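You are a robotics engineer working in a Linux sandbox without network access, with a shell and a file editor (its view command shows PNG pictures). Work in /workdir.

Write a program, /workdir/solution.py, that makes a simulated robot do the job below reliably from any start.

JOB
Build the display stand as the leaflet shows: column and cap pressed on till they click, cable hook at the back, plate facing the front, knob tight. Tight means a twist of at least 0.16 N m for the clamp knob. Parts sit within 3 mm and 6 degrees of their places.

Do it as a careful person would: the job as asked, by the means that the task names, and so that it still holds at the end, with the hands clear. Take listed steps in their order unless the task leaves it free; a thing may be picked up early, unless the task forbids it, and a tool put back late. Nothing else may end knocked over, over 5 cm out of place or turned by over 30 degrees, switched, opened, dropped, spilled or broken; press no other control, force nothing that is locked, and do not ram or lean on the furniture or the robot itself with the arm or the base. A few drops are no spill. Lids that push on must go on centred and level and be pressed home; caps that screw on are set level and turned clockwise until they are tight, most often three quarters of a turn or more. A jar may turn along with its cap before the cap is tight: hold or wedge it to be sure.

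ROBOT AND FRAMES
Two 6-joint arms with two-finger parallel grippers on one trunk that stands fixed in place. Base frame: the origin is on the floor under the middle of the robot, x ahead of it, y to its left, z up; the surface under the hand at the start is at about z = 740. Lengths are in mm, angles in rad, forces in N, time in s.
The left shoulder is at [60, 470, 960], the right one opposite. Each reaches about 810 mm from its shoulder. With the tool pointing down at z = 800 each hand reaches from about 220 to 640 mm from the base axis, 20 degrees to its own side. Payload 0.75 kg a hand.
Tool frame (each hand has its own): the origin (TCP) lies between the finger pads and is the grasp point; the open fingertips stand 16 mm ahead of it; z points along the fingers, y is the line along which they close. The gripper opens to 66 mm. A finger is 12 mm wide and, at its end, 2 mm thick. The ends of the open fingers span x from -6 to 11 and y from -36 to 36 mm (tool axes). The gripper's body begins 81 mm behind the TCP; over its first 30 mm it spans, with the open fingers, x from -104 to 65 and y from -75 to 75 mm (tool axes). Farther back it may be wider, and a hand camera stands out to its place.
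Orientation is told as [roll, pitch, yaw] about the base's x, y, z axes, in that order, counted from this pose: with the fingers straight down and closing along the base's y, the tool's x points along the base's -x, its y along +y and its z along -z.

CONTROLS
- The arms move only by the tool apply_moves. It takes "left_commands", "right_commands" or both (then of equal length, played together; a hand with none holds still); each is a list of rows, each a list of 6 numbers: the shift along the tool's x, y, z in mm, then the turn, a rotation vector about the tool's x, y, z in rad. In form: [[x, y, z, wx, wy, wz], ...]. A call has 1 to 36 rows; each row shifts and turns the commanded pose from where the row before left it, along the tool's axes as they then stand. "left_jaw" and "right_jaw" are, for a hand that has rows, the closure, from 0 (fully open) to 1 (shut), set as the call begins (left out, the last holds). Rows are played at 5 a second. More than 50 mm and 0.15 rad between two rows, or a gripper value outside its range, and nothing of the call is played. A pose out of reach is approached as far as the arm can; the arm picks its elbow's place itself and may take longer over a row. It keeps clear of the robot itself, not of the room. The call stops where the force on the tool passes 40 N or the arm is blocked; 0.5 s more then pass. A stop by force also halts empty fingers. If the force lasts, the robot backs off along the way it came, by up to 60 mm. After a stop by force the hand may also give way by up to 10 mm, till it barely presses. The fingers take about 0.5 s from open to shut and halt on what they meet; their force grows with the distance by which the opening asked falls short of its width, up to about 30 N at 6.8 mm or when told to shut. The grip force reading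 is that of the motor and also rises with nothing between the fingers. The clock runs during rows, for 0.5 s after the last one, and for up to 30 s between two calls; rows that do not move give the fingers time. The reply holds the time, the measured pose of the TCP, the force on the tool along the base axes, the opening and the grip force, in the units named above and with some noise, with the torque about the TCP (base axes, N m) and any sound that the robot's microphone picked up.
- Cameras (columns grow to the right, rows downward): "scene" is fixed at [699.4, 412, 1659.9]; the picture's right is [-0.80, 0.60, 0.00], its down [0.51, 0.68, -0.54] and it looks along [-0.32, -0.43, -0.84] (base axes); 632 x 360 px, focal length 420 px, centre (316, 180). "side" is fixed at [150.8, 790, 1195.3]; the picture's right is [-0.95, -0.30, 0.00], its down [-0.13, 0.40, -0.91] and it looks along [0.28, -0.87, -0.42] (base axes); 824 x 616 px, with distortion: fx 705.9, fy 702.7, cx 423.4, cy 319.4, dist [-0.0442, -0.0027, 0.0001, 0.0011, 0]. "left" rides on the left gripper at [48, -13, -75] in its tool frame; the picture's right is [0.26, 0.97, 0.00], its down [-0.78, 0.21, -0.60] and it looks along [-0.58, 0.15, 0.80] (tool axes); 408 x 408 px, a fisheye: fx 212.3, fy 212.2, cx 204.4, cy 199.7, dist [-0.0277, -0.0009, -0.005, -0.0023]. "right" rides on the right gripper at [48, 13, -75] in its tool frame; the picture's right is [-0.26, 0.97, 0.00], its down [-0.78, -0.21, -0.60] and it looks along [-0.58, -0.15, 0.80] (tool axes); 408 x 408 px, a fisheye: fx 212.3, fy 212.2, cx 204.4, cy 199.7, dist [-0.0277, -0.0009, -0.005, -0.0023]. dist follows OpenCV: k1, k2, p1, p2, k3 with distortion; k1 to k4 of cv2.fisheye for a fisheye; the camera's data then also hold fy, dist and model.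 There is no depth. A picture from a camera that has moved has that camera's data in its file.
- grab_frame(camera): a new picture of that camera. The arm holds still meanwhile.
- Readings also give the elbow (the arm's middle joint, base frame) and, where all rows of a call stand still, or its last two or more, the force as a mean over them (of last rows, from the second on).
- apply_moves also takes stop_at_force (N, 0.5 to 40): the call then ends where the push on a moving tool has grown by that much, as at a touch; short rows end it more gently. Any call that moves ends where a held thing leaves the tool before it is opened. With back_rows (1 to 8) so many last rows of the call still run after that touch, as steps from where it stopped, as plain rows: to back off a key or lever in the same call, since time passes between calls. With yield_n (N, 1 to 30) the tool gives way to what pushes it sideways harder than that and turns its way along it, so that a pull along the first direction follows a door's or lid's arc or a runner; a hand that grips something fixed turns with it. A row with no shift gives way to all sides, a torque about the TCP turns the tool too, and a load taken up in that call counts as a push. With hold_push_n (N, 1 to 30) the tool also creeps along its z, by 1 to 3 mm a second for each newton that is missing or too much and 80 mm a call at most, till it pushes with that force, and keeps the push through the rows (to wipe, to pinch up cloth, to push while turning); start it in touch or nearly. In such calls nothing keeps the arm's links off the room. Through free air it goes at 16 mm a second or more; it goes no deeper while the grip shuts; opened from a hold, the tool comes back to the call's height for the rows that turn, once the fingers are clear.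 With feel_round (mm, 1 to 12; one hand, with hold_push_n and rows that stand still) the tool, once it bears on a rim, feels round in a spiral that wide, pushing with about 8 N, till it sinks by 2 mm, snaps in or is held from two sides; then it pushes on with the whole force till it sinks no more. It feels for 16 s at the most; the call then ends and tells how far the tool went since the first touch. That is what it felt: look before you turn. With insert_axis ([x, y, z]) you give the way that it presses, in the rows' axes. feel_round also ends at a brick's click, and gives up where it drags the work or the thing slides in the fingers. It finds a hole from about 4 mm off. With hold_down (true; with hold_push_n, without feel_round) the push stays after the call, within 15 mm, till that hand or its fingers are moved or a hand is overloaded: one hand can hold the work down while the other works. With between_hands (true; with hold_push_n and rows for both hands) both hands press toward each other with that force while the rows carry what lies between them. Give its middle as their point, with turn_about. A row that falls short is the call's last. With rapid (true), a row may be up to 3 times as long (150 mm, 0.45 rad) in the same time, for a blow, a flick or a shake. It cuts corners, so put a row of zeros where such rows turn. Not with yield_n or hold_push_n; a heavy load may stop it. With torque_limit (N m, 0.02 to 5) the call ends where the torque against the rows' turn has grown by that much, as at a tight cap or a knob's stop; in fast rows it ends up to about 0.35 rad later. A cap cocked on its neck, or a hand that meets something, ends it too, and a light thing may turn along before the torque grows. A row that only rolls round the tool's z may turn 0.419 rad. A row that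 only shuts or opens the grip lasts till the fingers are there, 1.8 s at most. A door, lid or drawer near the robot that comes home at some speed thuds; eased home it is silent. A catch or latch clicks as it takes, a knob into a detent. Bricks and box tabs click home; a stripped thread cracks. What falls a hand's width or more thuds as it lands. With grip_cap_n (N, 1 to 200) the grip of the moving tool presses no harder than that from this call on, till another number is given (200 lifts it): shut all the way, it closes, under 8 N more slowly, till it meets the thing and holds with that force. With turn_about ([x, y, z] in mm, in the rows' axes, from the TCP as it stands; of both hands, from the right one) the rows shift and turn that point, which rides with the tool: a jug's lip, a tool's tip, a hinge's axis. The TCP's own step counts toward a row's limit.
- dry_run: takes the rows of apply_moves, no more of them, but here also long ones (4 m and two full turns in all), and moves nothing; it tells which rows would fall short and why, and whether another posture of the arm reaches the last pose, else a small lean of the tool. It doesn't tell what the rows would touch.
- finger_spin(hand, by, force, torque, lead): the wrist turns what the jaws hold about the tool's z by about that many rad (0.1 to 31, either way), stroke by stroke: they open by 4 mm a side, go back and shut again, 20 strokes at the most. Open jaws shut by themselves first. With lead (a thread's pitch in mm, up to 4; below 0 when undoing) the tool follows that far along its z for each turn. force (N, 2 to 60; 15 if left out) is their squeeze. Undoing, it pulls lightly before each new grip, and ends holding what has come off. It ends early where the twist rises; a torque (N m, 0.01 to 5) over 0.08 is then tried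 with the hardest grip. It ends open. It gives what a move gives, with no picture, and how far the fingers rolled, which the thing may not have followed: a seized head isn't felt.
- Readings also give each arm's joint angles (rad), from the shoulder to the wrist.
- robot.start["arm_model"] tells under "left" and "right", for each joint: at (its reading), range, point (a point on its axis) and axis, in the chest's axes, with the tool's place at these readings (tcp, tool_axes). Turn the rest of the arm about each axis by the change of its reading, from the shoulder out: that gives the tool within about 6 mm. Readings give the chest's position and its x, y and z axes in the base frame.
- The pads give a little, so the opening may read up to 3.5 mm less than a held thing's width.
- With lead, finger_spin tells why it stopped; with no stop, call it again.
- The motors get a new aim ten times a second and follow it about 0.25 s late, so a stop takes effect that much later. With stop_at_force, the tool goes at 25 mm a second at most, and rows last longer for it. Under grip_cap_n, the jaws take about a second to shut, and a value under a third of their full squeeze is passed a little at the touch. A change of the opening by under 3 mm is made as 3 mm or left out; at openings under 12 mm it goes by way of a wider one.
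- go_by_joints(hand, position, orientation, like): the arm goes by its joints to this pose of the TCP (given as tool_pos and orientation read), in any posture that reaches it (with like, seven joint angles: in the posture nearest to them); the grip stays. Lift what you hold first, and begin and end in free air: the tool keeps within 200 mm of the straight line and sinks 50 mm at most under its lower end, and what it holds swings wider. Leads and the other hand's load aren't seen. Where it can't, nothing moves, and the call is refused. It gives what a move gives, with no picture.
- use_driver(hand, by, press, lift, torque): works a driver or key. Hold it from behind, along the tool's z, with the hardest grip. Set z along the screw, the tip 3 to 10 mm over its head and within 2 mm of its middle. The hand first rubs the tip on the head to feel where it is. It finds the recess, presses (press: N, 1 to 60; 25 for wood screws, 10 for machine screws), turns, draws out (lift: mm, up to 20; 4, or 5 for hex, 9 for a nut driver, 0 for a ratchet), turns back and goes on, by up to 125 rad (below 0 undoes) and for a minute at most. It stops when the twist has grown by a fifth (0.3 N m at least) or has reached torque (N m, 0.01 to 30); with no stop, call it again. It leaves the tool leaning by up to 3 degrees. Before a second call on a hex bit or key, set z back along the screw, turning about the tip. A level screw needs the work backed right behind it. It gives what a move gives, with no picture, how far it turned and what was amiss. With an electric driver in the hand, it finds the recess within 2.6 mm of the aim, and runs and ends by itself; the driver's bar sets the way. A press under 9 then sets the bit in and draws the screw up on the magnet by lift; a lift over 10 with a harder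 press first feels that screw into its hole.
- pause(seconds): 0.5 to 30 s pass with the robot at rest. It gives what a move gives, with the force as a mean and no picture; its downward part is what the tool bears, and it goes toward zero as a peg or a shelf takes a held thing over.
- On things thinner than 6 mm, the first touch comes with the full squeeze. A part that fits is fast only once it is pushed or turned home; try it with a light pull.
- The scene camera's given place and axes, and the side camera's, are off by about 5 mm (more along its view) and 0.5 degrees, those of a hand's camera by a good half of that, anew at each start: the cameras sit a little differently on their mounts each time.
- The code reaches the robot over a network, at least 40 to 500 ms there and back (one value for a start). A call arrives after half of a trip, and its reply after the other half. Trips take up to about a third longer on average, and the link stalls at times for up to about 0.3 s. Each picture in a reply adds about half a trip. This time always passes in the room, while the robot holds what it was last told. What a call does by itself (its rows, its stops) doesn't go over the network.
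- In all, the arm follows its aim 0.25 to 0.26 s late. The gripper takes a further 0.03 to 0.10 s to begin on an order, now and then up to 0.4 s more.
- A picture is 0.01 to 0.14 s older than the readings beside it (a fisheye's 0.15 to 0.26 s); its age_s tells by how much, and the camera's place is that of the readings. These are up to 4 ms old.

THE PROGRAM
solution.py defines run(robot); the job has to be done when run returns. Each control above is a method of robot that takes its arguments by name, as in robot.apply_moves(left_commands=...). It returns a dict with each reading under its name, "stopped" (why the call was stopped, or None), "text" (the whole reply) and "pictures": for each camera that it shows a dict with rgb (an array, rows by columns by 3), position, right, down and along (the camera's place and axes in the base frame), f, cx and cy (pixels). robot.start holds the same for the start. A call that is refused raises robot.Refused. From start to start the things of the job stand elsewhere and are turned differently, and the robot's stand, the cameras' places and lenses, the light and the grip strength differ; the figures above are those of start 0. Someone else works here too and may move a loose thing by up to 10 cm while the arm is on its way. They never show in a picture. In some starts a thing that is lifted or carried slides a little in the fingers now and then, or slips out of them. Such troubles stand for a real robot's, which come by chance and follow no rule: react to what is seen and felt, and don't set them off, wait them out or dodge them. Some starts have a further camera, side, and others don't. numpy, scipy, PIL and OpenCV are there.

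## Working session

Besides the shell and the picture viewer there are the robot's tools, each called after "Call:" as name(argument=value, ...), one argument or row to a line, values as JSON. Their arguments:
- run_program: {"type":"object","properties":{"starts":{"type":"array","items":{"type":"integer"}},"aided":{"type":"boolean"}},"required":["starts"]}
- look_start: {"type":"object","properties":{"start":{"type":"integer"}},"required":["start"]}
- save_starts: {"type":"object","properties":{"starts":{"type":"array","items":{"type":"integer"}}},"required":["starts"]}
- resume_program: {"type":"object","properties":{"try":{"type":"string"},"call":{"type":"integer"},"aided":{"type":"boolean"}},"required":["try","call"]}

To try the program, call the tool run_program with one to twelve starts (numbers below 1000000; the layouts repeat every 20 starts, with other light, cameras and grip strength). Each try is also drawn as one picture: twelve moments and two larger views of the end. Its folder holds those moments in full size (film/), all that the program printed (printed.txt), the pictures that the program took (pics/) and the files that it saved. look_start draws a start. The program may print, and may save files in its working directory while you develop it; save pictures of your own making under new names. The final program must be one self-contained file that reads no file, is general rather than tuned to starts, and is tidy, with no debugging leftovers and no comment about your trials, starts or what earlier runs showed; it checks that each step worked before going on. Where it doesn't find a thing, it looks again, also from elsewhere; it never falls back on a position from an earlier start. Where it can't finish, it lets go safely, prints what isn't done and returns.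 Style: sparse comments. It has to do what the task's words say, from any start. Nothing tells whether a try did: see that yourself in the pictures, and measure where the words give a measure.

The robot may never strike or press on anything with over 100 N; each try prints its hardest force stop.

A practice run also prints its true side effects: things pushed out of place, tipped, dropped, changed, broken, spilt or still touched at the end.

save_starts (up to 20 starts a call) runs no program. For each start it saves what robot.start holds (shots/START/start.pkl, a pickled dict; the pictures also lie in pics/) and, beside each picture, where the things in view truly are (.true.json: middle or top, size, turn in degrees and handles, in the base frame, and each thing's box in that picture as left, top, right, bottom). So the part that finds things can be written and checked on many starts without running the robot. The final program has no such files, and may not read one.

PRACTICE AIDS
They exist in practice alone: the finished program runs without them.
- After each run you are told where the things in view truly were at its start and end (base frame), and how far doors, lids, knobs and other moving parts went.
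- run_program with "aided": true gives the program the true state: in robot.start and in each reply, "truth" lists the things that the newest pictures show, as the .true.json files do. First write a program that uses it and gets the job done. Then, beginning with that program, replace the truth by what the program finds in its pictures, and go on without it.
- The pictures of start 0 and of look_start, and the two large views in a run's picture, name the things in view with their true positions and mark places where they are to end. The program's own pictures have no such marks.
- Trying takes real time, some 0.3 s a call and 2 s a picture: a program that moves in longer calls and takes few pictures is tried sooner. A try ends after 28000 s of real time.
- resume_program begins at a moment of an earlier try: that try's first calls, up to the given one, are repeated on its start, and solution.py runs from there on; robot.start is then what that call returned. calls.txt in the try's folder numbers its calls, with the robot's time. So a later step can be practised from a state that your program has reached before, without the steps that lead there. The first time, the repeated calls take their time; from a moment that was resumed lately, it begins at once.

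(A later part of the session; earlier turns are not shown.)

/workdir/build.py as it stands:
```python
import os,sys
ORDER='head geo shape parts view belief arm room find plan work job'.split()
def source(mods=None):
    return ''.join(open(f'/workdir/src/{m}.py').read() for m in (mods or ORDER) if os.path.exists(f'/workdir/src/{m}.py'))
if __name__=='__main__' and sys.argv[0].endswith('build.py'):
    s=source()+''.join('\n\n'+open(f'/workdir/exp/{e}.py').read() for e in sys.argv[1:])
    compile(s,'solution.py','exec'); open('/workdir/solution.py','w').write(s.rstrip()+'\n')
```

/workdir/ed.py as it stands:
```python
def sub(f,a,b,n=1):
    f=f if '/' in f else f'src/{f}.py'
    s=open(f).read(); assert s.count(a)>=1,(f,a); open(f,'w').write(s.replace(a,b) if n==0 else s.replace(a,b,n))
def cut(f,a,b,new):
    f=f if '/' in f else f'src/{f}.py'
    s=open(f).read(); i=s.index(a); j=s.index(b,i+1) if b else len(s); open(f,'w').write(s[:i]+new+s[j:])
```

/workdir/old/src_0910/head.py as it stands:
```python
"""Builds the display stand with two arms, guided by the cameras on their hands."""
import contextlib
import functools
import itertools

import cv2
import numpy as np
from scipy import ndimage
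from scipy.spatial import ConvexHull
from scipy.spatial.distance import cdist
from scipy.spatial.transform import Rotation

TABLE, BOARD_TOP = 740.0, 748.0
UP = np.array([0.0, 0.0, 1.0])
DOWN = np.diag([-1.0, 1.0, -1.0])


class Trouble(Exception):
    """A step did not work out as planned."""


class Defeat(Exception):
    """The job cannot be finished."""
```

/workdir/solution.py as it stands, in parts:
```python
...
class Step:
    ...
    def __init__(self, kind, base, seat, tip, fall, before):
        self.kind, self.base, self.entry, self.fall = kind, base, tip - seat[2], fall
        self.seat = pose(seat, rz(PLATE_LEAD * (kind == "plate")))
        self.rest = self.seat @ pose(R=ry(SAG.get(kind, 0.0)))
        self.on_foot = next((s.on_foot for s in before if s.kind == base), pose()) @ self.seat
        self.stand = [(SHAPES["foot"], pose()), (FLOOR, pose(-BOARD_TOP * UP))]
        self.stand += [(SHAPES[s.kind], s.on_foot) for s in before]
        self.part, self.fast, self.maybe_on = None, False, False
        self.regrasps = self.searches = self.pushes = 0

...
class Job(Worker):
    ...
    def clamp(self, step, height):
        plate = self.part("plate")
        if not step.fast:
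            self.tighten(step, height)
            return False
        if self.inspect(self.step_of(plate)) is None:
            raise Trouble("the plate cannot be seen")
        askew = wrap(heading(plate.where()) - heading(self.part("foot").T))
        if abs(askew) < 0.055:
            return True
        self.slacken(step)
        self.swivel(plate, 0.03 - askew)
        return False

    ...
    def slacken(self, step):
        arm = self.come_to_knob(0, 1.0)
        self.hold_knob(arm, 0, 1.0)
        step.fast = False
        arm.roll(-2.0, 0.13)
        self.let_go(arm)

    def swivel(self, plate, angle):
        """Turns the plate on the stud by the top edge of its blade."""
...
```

Call:
resume_program(
  try="033_start139",
  call=422,
  aided=true,
)

```text
start 139: the program ran to its end; ended at 1359 s after 160 calls; force stops 0; side effects: none; picture: runs/035_start139/film.png
truly, at the start (base frame, mm): display stand foot middle [535.0, -99.0, 776.0], turned -88.0 degrees; column boot middle [646.0, 57.0, 758.0], turned -171.0 degrees; cable clip middle [512.0, 49.0, 755.0], turned 81.0 degrees; height spacer middle [538.0, 290.0, 757.0], turned -99.0 degrees; height spacer middle [397.0, 206.0, 765.0], turned 105.0 degrees; stand arm middle [435.0, -320.0, 787.0], turned 177.0 degrees; swivel washer middle [635.0, -380.0, 758.0], turned -88.0 degrees; mounting plate middle [609.0, -286.0, 799.0], turned -88.0 degrees; stand column middle [619.0, 175.0, 848.0], turned -88.0 degrees; clamp knob middle [555.0, -383.0, 756.0], turned -88.0 degrees; column cap middle [428.0, 67.0, 757.0], turned -88.0 degrees; cream parts board middle [535.0, -99.0, 774.0], turned -88.0 degrees
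truly, at the end (base frame, mm): display stand foot middle [469.0, -77.0, 776.0], turned -65.0 degrees; column boot middle [519.0, -53.0, 772.0], turned -154.0 degrees; cable clip middle [531.0, -47.0, 789.0], turned -64.0 degrees; height spacer middle [519.0, -53.0, 848.0], turned -65.0 degrees; height spacer middle [519.0, -53.0, 813.0], turned -155.0 degrees; stand arm middle [491.0, -65.0, 905.0], turned -65.0 degrees; swivel washer middle [455.0, -83.0, 902.0], turned -125.0 degrees; mounting plate middle [438.0, -90.0, 916.0], turned -67.0 degrees; stand column middle [518.0, -53.0, 862.0], turned -155.0 degrees; clamp knob middle [453.0, -83.0, 939.0], turned -81.0 degrees; column cap middle [518.0, -53.0, 963.0], turned -65.0 degrees; cream parts board middle [535.0, -99.0, 774.0], turned -88.0 degrees
oved [0.1 0.4 -0.0 -0.0 -0.0 -0.0]
[561]     seen on post knob 1.00 (70.1,0.3,65.6 y-0.0 t0.3) true[453.0, -84.0, 939.0] y-54 t2 mine[454. -89. 939.]
[562]         learn l short [-4. 20.  1. -3.  4. -7.] side [-1. -1.  1.  1.  1.  1.] bias [-1. -8. -3. -2.  0. -0.] lag [ 5. 14.  5.  2.  2.  3.]
[563]         learn r short [  4. -13.  -5.   3.  -2.  -0.] side [ 1.  1. -1.  0. -1. -1.] bias [ -2. -16. -15.  -0.   1.  -3.] lag [ 6. 12.  6.  3.  2.  4.]
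[564]     refit foot 0.87 moved [0.1 0.3 0.1 0.0 0.1 -0.0]
[565]         learn r short [ 2. -1. -0. -3. -1.  2.] side [ 1.   1.  -1.   1.   1.   0.7] bias [ -0. -17. -15.  -2.   0.  -3.] lag [ 6. 12.  6.  3.  2.  4.]
[566]     refit foot 0.90 moved [-0.1 0.0 -0.0 0.0 -0.0 -0.0]
[567]         learn r short [ 1.  4. -3.  4.  3.  2.] side [ 1.  1. -1. -1.  1.  1.] bias [  1. -14. -17.  -0.   2.  -3.] lag [ 6. 13.  6.  3.  2.  4.]
[568]         learn r short [-0. -3. 10.  1. -9.  4.] side [ 1. -1.  1.  0. -1.  1.] bias [  1. -14. -13.  -0.  -1.  -1.] lag [ 6. 13.  7.  3.  2.  4.]
[568]     settle 0.8 in 1 calls [0.1 0.0 -1.6 -0.1 0.3 -0.2]
[569]     grip 0 -> 29.9
[570]    >> stopped in row 17 (right hand): the torque grew by the amount asked; the commanded pose is now the measured one
[570]     roll 4.50 to -0.34 twist -0.17 w 30.1 stopped in row 17 (right hand): the torque grew by the amount asked; the commanded pose is now the measured one
[572]     roll 0.05 to -0.32 twist 0.31 w 29.9 None
[573]     roll 0.03 to -0.30 twist 0.63 w 29.9 None
[573]     twist_home True -0.30 twist 0.63
[575]     grip 44 -> 43.9
[575]     withdraw right
[576] == knob real 4869 sim 1336
[578]         learn r short [ -1. -11.   7.  -0.   1.   1.] side [-1. -1.  1.  1. -1. -1.] bias [  0. -23.  -6.  -1.  -1.  -0.] lag [ 6. 13.  7.  3.  2.  4.]
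[579]     refit foot 0.78 moved [-0.3 -0.3 -0.2 0.1 -0.1 -0.2]
[579]     seen on post knob 1.00 (70.3,0.0,65.3 y0.0 t0.4) true[453.0, -83.0, 939.0] y-171 t2 mine[453. -87. 938.]
[580]         learn r short [ 0.  5. -4.  2. -0. -4.] side [-1.  1.  1.  1. -1. -1.] bias [  0. -20.  -9.   1.  -1.  -2.] lag [ 6. 14.  7.  3.  2.  4.]
[581]     refit foot 0.80 moved [-0.2 -0.1 0.0 -0.0 -0.0 -0.0]
[581]     seen on post plate 1.00 (70.1,0.3,40.3 y-2.0 t2.1) true[438.0, -90.0, 916.0] y-157 t3 mine[437. -94. 917.]
The knob is on.
[582]         learn r short [ 1. 17. -2.  1.  2. -1.] side [-0.5 -1.   1.  -1.   1.   1. ] bias [  0.  -6. -10.   1.   1.  -3.] lag [ 6. 13.  7.  3.  2.  4.]
[582] end real 4950
```

```bash
cd /workdir; grep -v -E " learn |anchor|refit|grip |>> stopped" runs/035_start139/printed.txt | cut -c1-170 | head -120
```

```text
[422] == knob real 2945 sim 0
[422]   install knob right low 0 entry 14 tilt 2
[424]      on seat [2.1 2.9 26.6 -0.1 0.1 0.4]
[427]     settle 1.4 in 3 calls [1.0 0.0 -1.7 -0.2 0.2 -0.4]
[428]     feel
[429]    >> the right tool went since the first touch: [-2.0, -2.0, -5.3]
[430]      on seat [0.7 0.4 7.8 -0.2 0.9 0.3]
[432]     withdraw right
[433] == knob real 3053 sim 998
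[435]     seen on post knob 1.00 (70.0,0.0,71.6 y0.0 t0.5) true[453.0, -84.0, 946.0] y-171 t2 mine[453. -87. 945.]
[440]     settle 1.2 in 0 calls [0.1 -0.3 -2.3 -0.0 0.2 -0.0]
[442]     roll 4.50 to 2.09 twist 0.06 w 30.1 None
[444]     roll -4.49 to -2.38 twist -0.06 w 40.2 None
[446]     settle 1.4 in 2 calls [-0.5 1.1 1.1 -0.3 -0.4 -0.0]
[448]     roll 4.50 to 2.08 twist 0.08 w 28.5 None
[450]     roll -4.48 to -2.37 twist -0.07 w 39.6 None
[451]     settle 0.2 in 1 calls [-0.2 0.0 0.2 0.0 0.0 -0.0]
[453]     roll 4.50 to 2.09 twist 0.06 w 29.9 None
[455]     roll -4.49 to -2.38 twist -0.05 w 40.0 None
[456]     settle 1.4 in 1 calls [1.2 -0.4 0.5 0.2 0.3 -0.1]
[458]     roll 4.50 to 2.09 twist 0.08 w 30.4 None
[460]     roll -4.49 to -2.38 twist -0.03 w 40.5 None
[460]     settle 1.0 in 0 calls [0.3 -0.5 -1.4 0.2 0.1 1.0]
[462]     roll 4.50 to 2.10 twist 0.1 w 28.5 None
[464]     roll -4.50 to -2.38 twist -0.07 w 39.6 None
[464]     settle 1.1 in 0 calls [0.7 -0.2 -1.6 0.1 0.2 1.1]
[466]     roll 4.50 to 2.10 twist 0.1 w 29.9 None
[468]     roll -4.50 to -2.37 twist -0.03 w 40.0 None
[469]     settle 1.2 in 1 calls [0.4 -0.7 1.8 0.1 0.0 0.2]
[471]     roll 4.50 to 2.10 twist 0.1 w 30.8 None
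[473]     roll -4.50 to -2.38 twist -0.04 w 39.8 None
[474]     settle 1.3 in 1 calls [0.8 -0.8 -1.1 0.2 0.2 0.1]
[476]     roll 4.50 to 2.10 twist 0.1 w 28.8 None
[478]     roll -4.50 to -2.38 twist -0.04 w 39.8 None
[478]     settle 1.3 in 0 calls [0.9 -0.7 1.2 0.2 0.1 0.9]
[480]     roll 4.50 to -0.46 twist -0.11 w 29.9 stopped in row 16 (right hand): the torque grew by the amount asked; the commanded pose is now the measured one
[482]     roll 0.05 to -0.43 twist 0.35 w 29.9 None
[482]     twist_home True -0.43 twist 0.35
[484]     withdraw right
[485] == knob real 3781 sim 1138
[488]     seen on post knob 1.00 (70.2,0.1,65.3 y-0.0 t0.4) true[453.0, -84.0, 939.0] y-167 t2 mine[453. -88. 939.]
[490]     seen on post plate 1.00 (69.8,-0.1,39.2 y-4.7 t2.1) true[438.0, -89.0, 916.0] y-159 t3 mine[437. -94. 916.]
[497]     settle 1.0 in 2 calls [0.0 0.9 -0.7 -0.4 0.6 -0.1]
[499]     roll -2.00 to -0.99 twist -0.13 w 28.5 None
[501]     withdraw right
[502]   swivel 6.1
[502]   reach right plate at (454.6,-87.3,904.2 y-159.6 t3.2) tilt 3 q [ 0.83  0.51  1.16 -0.02  1.41 -1.1 ] true[438.0, -89.0, 916.0] y-159 t3 mine[437. -94. 916.]
[507]     settle 1.9 in 1 calls [1.2 -1.3 0.9 0.2 -0.1 0.0]
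[508]     settle 0.9 in 0 calls [0.1 0.9 0.1 -0.3 0.1 0.0]
[510]     settle 0.8 in 0 calls [-0.8 -0.2 0.3 -0.1 -0.0 0.1]
[512]     withdraw right
[513] == knob real 4164 sim 1197
[515]     seen on post knob 1.00 (70.2,0.0,65.4 y-0.0 t0.5) true[453.0, -84.0, 939.0] y-55 t2 mine[453. -88. 939.]
[520]     settle 1.2 in 0 calls [-0.5 -0.9 1.3 0.2 -0.2 -0.1]
[522]     roll 4.50 to -0.49 twist -0.13 w 29.7 stopped in row 16 (right hand): the torque grew by the amount asked; the commanded pose is now the measured one
[524]     roll 0.05 to -0.47 twist 0.34 w 29.7 None
[525]     roll 0.03 to -0.43 twist 0.37 w 29.7 None
[525]     twist_home True -0.43 twist 0.37
[527]     withdraw right
[528] == knob real 4351 sim 1227
[531]     seen on post knob 1.00 (70.1,0.1,65.3 y0.0 t0.4) true[453.0, -84.0, 939.0] y-168 t2 mine[453. -88. 939.]
[533]     seen on post plate 1.00 (70.0,0.3,40.3 y-5.4 t2.0) true[438.0, -89.0, 916.0] y-160 t3 mine[437. -94. 917.]
[538]     settle 0.8 in 0 calls [0.5 0.0 1.1 -0.0 -0.1 -0.2]
[540]     roll -2.00 to -0.99 twist -0.11 w 28.5 None
[542]     withdraw right
[543]   swivel 7.0
[543]   reach left plate at (454.6,-87.0,904.7 y-160.4 t3.2) tilt 34 q [ 1.02  0.8   0.77  0.04  1.   -0.2 ] true[438.0, -89.0, 916.0] y-160 t3 mine[437. -93. 917.]
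[548]     settle 2.1 in 0 calls [0.5 1.6 2.1 0.3 0.0 0.1]
[553]     settle 0.9 in 4 calls [0.3 -0.7 1.0 0.0 -0.2 -0.1]
[556]     settle 0.6 in 1 calls [0.5 -0.1 -0.2 0.2 0.3 0.1]
[558]     withdraw left
[559] == knob real 4661 sim 1296
[561]     seen on post knob 1.00 (70.1,0.3,65.6 y-0.0 t0.3) true[453.0, -84.0, 939.0] y-54 t2 mine[454. -89. 939.]
[568]     settle 0.8 in 1 calls [0.1 0.0 -1.6 -0.1 0.3 -0.2]
[570]     roll 4.50 to -0.34 twist -0.17 w 30.1 stopped in row 17 (right hand): the torque grew by the amount asked; the commanded pose is now the measured one
[572]     roll 0.05 to -0.32 twist 0.31 w 29.9 None
[573]     roll 0.03 to -0.30 twist 0.63 w 29.9 None
[573]     twist_home True -0.30 twist 0.63
[575]     withdraw right
[576] == knob real 4869 sim 1336
[579]     seen on post knob 1.00 (70.3,0.0,65.3 y0.0 t0.4) true[453.0, -83.0, 939.0] y-171 t2 mine[453. -87. 938.]
[581]     seen on post plate 1.00 (70.1,0.3,40.3 y-2.0 t2.1) true[438.0, -90.0, 916.0] y-157 t3 mine[437. -94. 917.]
The knob is on.
[582] end real 4950
```

```bash
cd /workdir; for d in runs/03[0-3]_start*; do n=$(grep -c "swivel" $d/printed.txt); if [ $n -gt 0 ]; then echo "== $d"; grep -E "swivel|seen on post plate" $d/printed.txt | cut -c1-130; fi; done; for d in runs/033_start*; do grep -E "seen on post plate" $d/printed.txt | tail -1 | cut -c1-130; done; uptime
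```

```text
== runs/030_start62
[333]     seen on post plate 1.00 (69.7,-0.2,39.4 y10.7 t3.9) true[415.0, -127.0, 916.0] y-149 t5 mine[ 410. -130.  915.]
[445]     seen on post plate 0.00 (69.9,-0.0,39.3 y10.4 t2.9) true[413.0, -122.0, 916.0] y-166 t3 mine[ 409. -130.  916.]
[447]     seen on post plate 1.00 (70.1,0.0,40.5 y-5.8 t2.2) true[413.0, -122.0, 916.0] y-166 t3 mine[ 408. -126.  917.]
[457]   swivel 7.4
[490]     seen on post plate 1.00 (69.9,0.3,40.4 y-0.6 t2.2) true[413.0, -123.0, 916.0] y-161 t3 mine[ 408. -127.  917.]
== runs/030_start66
[229]     seen on post plate 1.00 (69.7,0.3,39.4 y8.4 t3.8) true[388.0, -71.0, 916.0] y-100 t5 mine[389. -71. 915.]
[341]     seen on post plate 1.00 (70.1,-0.1,40.3 y-4.9 t1.9) true[384.0, -69.0, 916.0] y-114 t3 mine[384. -70. 917.]
[351]   swivel 6.6
[384]     seen on post plate 1.00 (70.2,0.5,40.4 y-4.4 t1.7) true[384.0, -69.0, 916.0] y-114 t3 mine[383. -69. 917.]
[394]   swivel 6.4
[429]     seen on post plate 1.00 (70.2,0.0,40.4 y-4.2 t1.8) true[384.0, -69.0, 916.0] y-113 t3 mine[384. -69. 917.]
[440]   swivel 5.9
[474]     seen on post plate 0.00 (69.3,-0.2,39.7 y2.1 t1.0) true[384.0, -69.0, 916.0] y-113 t3 mine[386. -69. 916.]
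[476]     seen on post plate 1.00 (70.2,0.0,40.3 y-2.7 t1.7) true[384.0, -69.0, 916.0] y-113 t3 mine[384. -70. 917.]
== runs/030_start71
[308]     seen on post plate 1.00 (69.7,0.0,40.7 y9.8 t3.2) true[315.0, -35.0, 915.0] y-170 t6 mine[316. -40. 916.]
[432]     seen on post plate 1.00 (70.0,0.1,39.2 y-5.4 t2.0) true[315.0, -29.0, 915.0] y-187 t4 mine[317. -34. 915.]
[443]   swivel 7.2
[475]     seen on post plate 1.00 (69.8,0.2,39.1 y-1.0 t1.9) true[315.0, -31.0, 915.0] y-182 t4 mine[317. -35. 914.]
== runs/030_start72
[246]     seen on post plate 1.00 (69.6,0.0,39.4 y9.4 t4.2) true[403.0, -33.0, 916.0] y14 t5 mine[402. -37. 916.]
[356]     seen on post plate 1.00 (69.9,0.2,39.3 y-3.6 t1.6) true[403.0, -37.0, 916.0] y2 t3 mine[402. -42. 916.]
[366]   swivel 5.4
[399]     seen on post plate 1.00 (69.9,0.1,39.2 y-0.8 t1.8) true[403.0, -36.0, 916.0] y5 t3 mine[402. -41. 916.]
== runs/030_start74
[478]     seen on post plate 1.00 (70.0,0.1,40.6 y10.3 t2.2) true[462.0, -127.0, 916.0] y-247 t5 mine[ 461. -127.  918.]
[596]     seen on post plate 1.00 (69.9,0.0,39.2 y-4.1 t1.9) true[467.0, -126.0, 916.0] y-261 t3 mine[ 466. -125.  916.]
[606]   swivel 5.5
[641]     seen on post plate 1.00 (69.9,0.1,39.2 y-1.8 t1.7) true[467.0, -126.0, 916.0] y-259 t3 mine[ 466. -125.  916.]
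== runs/030_start78
[289]     seen on post plate 1.00 (69.7,-0.1,39.7 y13.1 t3.6) true[344.0, -33.0, 916.0] y-160 t5 mine[344. -32. 916.]
[397]     seen on post plate 0.00 (69.9,-0.1,39.4 y12.7 t2.7) true[344.0, -31.0, 916.0] y-166 t3 mine[343. -31. 916.]
[399]     seen on post plate 1.00 (70.0,0.3,39.2 y7.9 t1.8) true[344.0, -31.0, 916.0] y-166 t3 mine[343. -30. 916.]
[409]   swivel -5.5
[443]     seen on post plate 1.00 (70.1,0.6,41.4 y-1.3 t2.0) true[343.0, -28.0, 916.0] y-174 t3 mine[342. -28. 918.]
== runs/032_start100
[405]     seen on post plate 1.00 (69.9,0.0,39.5 y9.6 t3.3) true[401.0, -101.0, 916.0] y-88 t5 mine[ 398. -105.  916.]
[515]     seen on post plate 1.00 (70.2,0.0,40.5 y-12.9 t2.0) true[399.0, -97.0, 916.0] y-108 t3 mine[ 395. -101.  917.]
[525]   swivel 14.1
[557]     seen on post plate 1.00 (69.9,-0.2,40.2 y0.1 t1.5) true[404.0, -98.0, 916.0] y-95 t3 mine[ 400. -101.  917.]
== runs/032_start101
[259]     seen on post plate 1.00 (69.7,-0.0,39.4 y9.4 t3.6) true[399.0, -20.0, 916.0] y71 t5 mine[395. -19. 916.]
[387]     seen on post plate 1.00 (70.0,-0.0,39.3 y-12.2 t1.7) true[404.0, -23.0, 916.0] y50 t3 mine[401. -22. 916.]
[397]   swivel 13.8
[438]     seen on post plate 1.00 (69.8,-0.1,39.3 y-1.0 t1.6) true[401.0, -21.0, 916.0] y60 t3 mine[398. -21. 916.]
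== runs/032_start103
[252]     seen on post plate 1.00 (69.8,0.0,39.4 y8.7 t3.6) true[382.0, -14.0, 916.0] y84 t5 mine[385. -12. 916.]
[367]     seen on post plate 1.00 (70.1,0.5,40.5 y-10.7 t1.4) true[387.0, -16.0, 916.0] y66 t3 mine[390. -13. 917.]
[378]   swivel 11.7
[415]     seen on post plate 1.00 (69.9,0.3,40.3 y-2.0 t1.3) true[385.0, -15.0, 916.0] y74 t3 mine[388. -12. 916.]
== runs/032_start105
[298]     seen on post plate 1.00 (69.9,-0.1,39.5 y8.7 t3.8) true[425.0, -59.0, 916.0] y47 t5 mine[425. -57. 916.]
[404]     seen on post plate 1.00 (70.0,-0.0,39.4 y-7.5 t1.5) true[427.0, -62.0, 916.0] y32 t3 mine[428. -60. 916.]
[417]   swivel 9.3
[454]     seen on post plate 1.00 (69.9,0.2,39.4 y1.0 t1.3) true[426.0, -60.0, 916.0] y40 t3 mine[426. -58. 916.]
== runs/032_start114
[410]     seen on post plate 0.00 (69.6,-0.1,39.4 y9.2 t3.8) true[461.0, -112.0, 916.0] y-236 t5 mine[ 460. -111.  916.]
[412]     seen on post plate 1.00 (69.7,0.1,39.3 y9.0 t3.9) true[461.0, -112.0, 916.0] y-236 t5 mine[ 460. -111.  916.]
[534]     seen on post plate 1.00 (70.0,-0.0,39.2 y-5.5 t1.8) true[464.0, -110.0, 916.0] y-251 t3 mine[ 464. -109.  916.]
[544]   swivel 7.2
[575]     seen on post plate 1.00 (69.9,0.1,39.3 y-1.8 t1.8) true[464.0, -111.0, 916.0] y-247 t3 mine[ 463. -109.  916.]
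== runs/033_start124
[267]     seen on post plate 1.00 (70.1,0.0,39.4 y10.5 t3.9) true[370.0, -3.0, 916.0] y85 t5 mine[368.  -2. 916.]
[379]     seen on post plate 1.00 (70.2,0.0,42.0 y-13.7 t1.7) true[376.0, -6.0, 916.0] y62 t3 mine[375.  -4. 918.]
[390]   swivel 15.0
[427]     seen on post plate 1.00 (70.2,0.0,39.5 y1.4 t1.4) true[371.0, -4.0, 916.0] y76 t3 mine[369.  -3. 916.]
== runs/033_start126
[262]     seen on post plate 1.00 (70.2,-0.0,40.7 y9.8 t1.9) true[389.0, -70.0, 916.0] y-99 t5 mine[390. -71. 917.]
[370]     seen on post plate 1.00 (69.9,-0.3,40.4 y-7.4 t2.0) true[383.0, -68.0, 916.0] y-116 t3 mine[384. -70. 917.]
[381]   swivel 8.9
[415]     seen on post plate 1.00 (70.1,0.0,40.5 y-2.8 t1.8) true[384.0, -69.0, 916.0] y-112 t3 mine[385. -70. 917.]
== runs/033_start131
[313]     seen on post plate 1.00 (70.3,0.1,40.7 y9.7 t1.8) true[317.0, -41.0, 915.0] y-171 t6 mine[321. -45. 916.]
[424]     seen on post plate 1.00 (70.2,0.1,39.2 y-4.3 t1.8) true[317.0, -37.0, 915.0] y-184 t4 mine[320. -42. 915.]
[435]   swivel 5.2
[472]     seen on post plate 1.00 (70.0,-0.1,39.2 y-1.7 t2.1) true[317.0, -37.0, 915.0] y-182 t4 mine[320. -41. 915.]
== runs/033_start134
[405]     seen on post plate 1.00 (70.0,0.1,40.5 y10.2 t2.1) true[453.0, -81.0, 916.0] y-217 t5 mine[452. -81. 917.]
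[622]     seen on post plate 0.00 (69.9,0.1,39.2 y7.2 t1.7) true[454.0, -82.0, 916.0] y-221 t3 mine[453. -82. 916.]
[625]     seen on post plate 1.00 (70.1,-0.1,39.0 y7.7 t1.5) true[454.0, -82.0, 916.0] y-221 t3 mine[452. -81. 916.]
[639]   swivel -5.8
[679]     seen on post plate 0.00 (69.9,0.2,39.2 y-1.8 t1.6) true[456.0, -80.0, 916.0] y-230 t3 mine[455. -79. 916.]
[681]     seen on post plate 1.00 (70.2,0.2,40.4 y-1.9 t2.1) true[456.0, -80.0, 916.0] y-230 t3 mine[455. -79. 917.]
[425]     seen on post plate 1.00 (70.1,-0.1,40.4 y1.8 t2.0) true[413.0, -122.0, 916.0] y-159 t3 mine[ 408. -126.  917.]
[427]     seen on post plate 1.00 (70.2,0.0,39.5 y1.4 t1.4) true[371.0, -4.0, 916.0] y76 t3 mine[369.  -3. 916.]
[415]     seen on post plate 1.00 (70.1,0.0,40.5 y-2.8 t1.8) true[384.0, -69.0, 916.0] y-112 t3 mine[385. -70. 917.]
[473]     seen on post plate 1.00 (70.1,-0.2,40.4 y-1.2 t2.0) true[423.0, -109.0, 916.0] y-155 t3 mine[ 422. -106.  917.]
[465]     seen on post plate 1.00 (69.9,0.5,40.2 y1.8 t2.0) true[411.0, -80.0, 916.0] y-157 t3 mine[411. -80. 916.]
[472]     seen on post plate 1.00 (70.0,-0.1,39.2 y-1.7 t2.1) true[317.0, -37.0, 915.0] y-182 t4 mine[320. -41. 915.]
[404]     seen on post plate 1.00 (70.0,-0.0,39.2 y-0.2 t1.4) true[404.0, -37.0, 916.0] y5 t3 mine[404. -41. 915.]
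[681]     seen on post plate 1.00 (70.2,0.2,40.4 y-1.9 t2.1) true[456.0, -80.0, 916.0] y-230 t3 mine[455. -79. 917.]
[423]     seen on post plate 1.00 (69.8,0.0,39.1 y-2.7 t2.1) true[353.0, -31.0, 916.0] y-175 t3 mine[355. -28. 916.]
[380]     seen on post plate 1.00 (69.9,0.1,40.3 y-2.6 t1.6) true[422.0, -30.0, 916.0] y52 t3 mine[418. -32. 917.]
[406]     seen on post plate 1.00 (70.1,-0.1,40.4 y-0.1 t1.9) true[356.0, -34.0, 916.0] y-174 t3 mine[355. -32. 917.]
[389]     seen on post plate 1.00 (70.1,0.1,40.8 y10.0 t2.3) true[439.0, -93.0, 916.0] y-145 t5 mine[439. -98. 917.]
 13:40:19 up  6:26,  0 users,  load average: 0.46, 0.21, 0.07
```

```bash
cd /workdir; cat > e1.py <<'EOF'
from ed import *
sub('job','''        self.slacken(step)
        self.swivel(plate, 0.03 - askew)
''','''        # Tightening carries the plate along a little, so it is aimed that far short.
        step.lead = 0.04 if step.lead is None else np.clip(step.lead - 0.7 * askew, -0.05, 0.15)
        self.slacken(step)
        self.swivel(plate, step.lead - askew)
''')
sub('plan','''        self.part, self.fast, self.maybe_on = None, False, False
''','''        self.part, self.lead, self.fast, self.maybe_on = None, None, False, False
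''')
EOF
python3 e1.py; python3 build.py; python3 unused.py; awk 'length>120' solution.py; wc solution.py; cat src/head.py; grep -n -E '^\s*#| # ' solution.py | cut -c1-170; grep -n -E "open\(|pickle|truth|time\.|imwrite|print\(" solution.py
```

```text
unused arg floor X
unused arg measure spread
unused arg measure fresh
undefined set()
  2555  14825 120276 solution.py
"""Builds the display stand with two arms, guided by the cameras on their hands."""
import collections
import contextlib
import functools
import itertools

import cv2
import numpy as np
from scipy import ndimage
from scipy.spatial import ConvexHull
from scipy.spatial.distance import cdist
from scipy.spatial.transform import Rotation

TABLE, BOARD_TOP = 740.0, 748.0
UP = np.array([0.0, 0.0, 1.0])
DOWN = np.diag([-1.0, 1.0, -1.0])


class Trouble(Exception):
    """A step did not work out as planned."""


class Defeat(Exception):
    """The job cannot be finished."""


27:# Geometry
141:# Arm kinematics
192:# Shapes
371:# The parts, in mm: each has its origin at the bottom of its bore or stub, and x toward the stand's front
374:# In how many turns about its upright axis a part looks the same
485:# Pictures
596:# Estimation: one Kalman filter over the arms' errors, the cameras and the things
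599:# How far from its expected place an edge is sought in each round of a fit, in pixels; at 0, hints are followed.
731:        # The last column lets blur thicken or thin the whole outline a little.
811:# One arm: its calibration and its moves
819:# The middle of the pads, and the end of the shut fingers
869:    # The true pose of the tool
918:    # Moves
1023:# Keeping clear of things
1167:# Finding things by their colours and outlines
1174:# How far a part may shift unnoticed
1176:# The pegs that are part of the board
1596:# Choosing grasps and places
1601:# The plate creeps along as the knob is turned, so it starts this far the other way
1603:# How far a part tips forward on its post
1607:# Where the pads go: point, width there, number of directions, extra cost
1704:# The leaflet: part, base, seat on the base, height of the post's tip, and how far the part may be let slide
1724:# Drawn by its stub, the foot rolls like a cart whose axle lies this far ahead of the stub.
1981:# Looking at things and handling them
1986:# Parts that are easy to tell come first
2158:            # Loose parts may have been mistaken for each other.
2203:# The job
2207:# Feeling for the post would swing these thin rings round in the fingers, so they are first set down anew this often
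2354:            # Fingers that have slid down may hold the stand itself, and must not be drawn back shut.
2361:        # The knob sits on the very tip of the stud, and must not rise with the hand.
2472:    # The knob
2484:        # Tightening carries the plate along a little, so it is aimed that far short.
2198:                print(f"Trouble: {trouble}.")
2223:            print(f"Giving up: {reason}. Not done: {', '.join(step.kind for step in self.steps[self.done:])}.")
2230:            print(f"The {step.kind} is on.")
2242:                print(f"The {arm.name} hand may not be clear: {trouble}.")
```

```bash
cd /workdir; cp -r src old/src_1345; cp solution.py old/solution_1345.py
```

```text
(no output)
```

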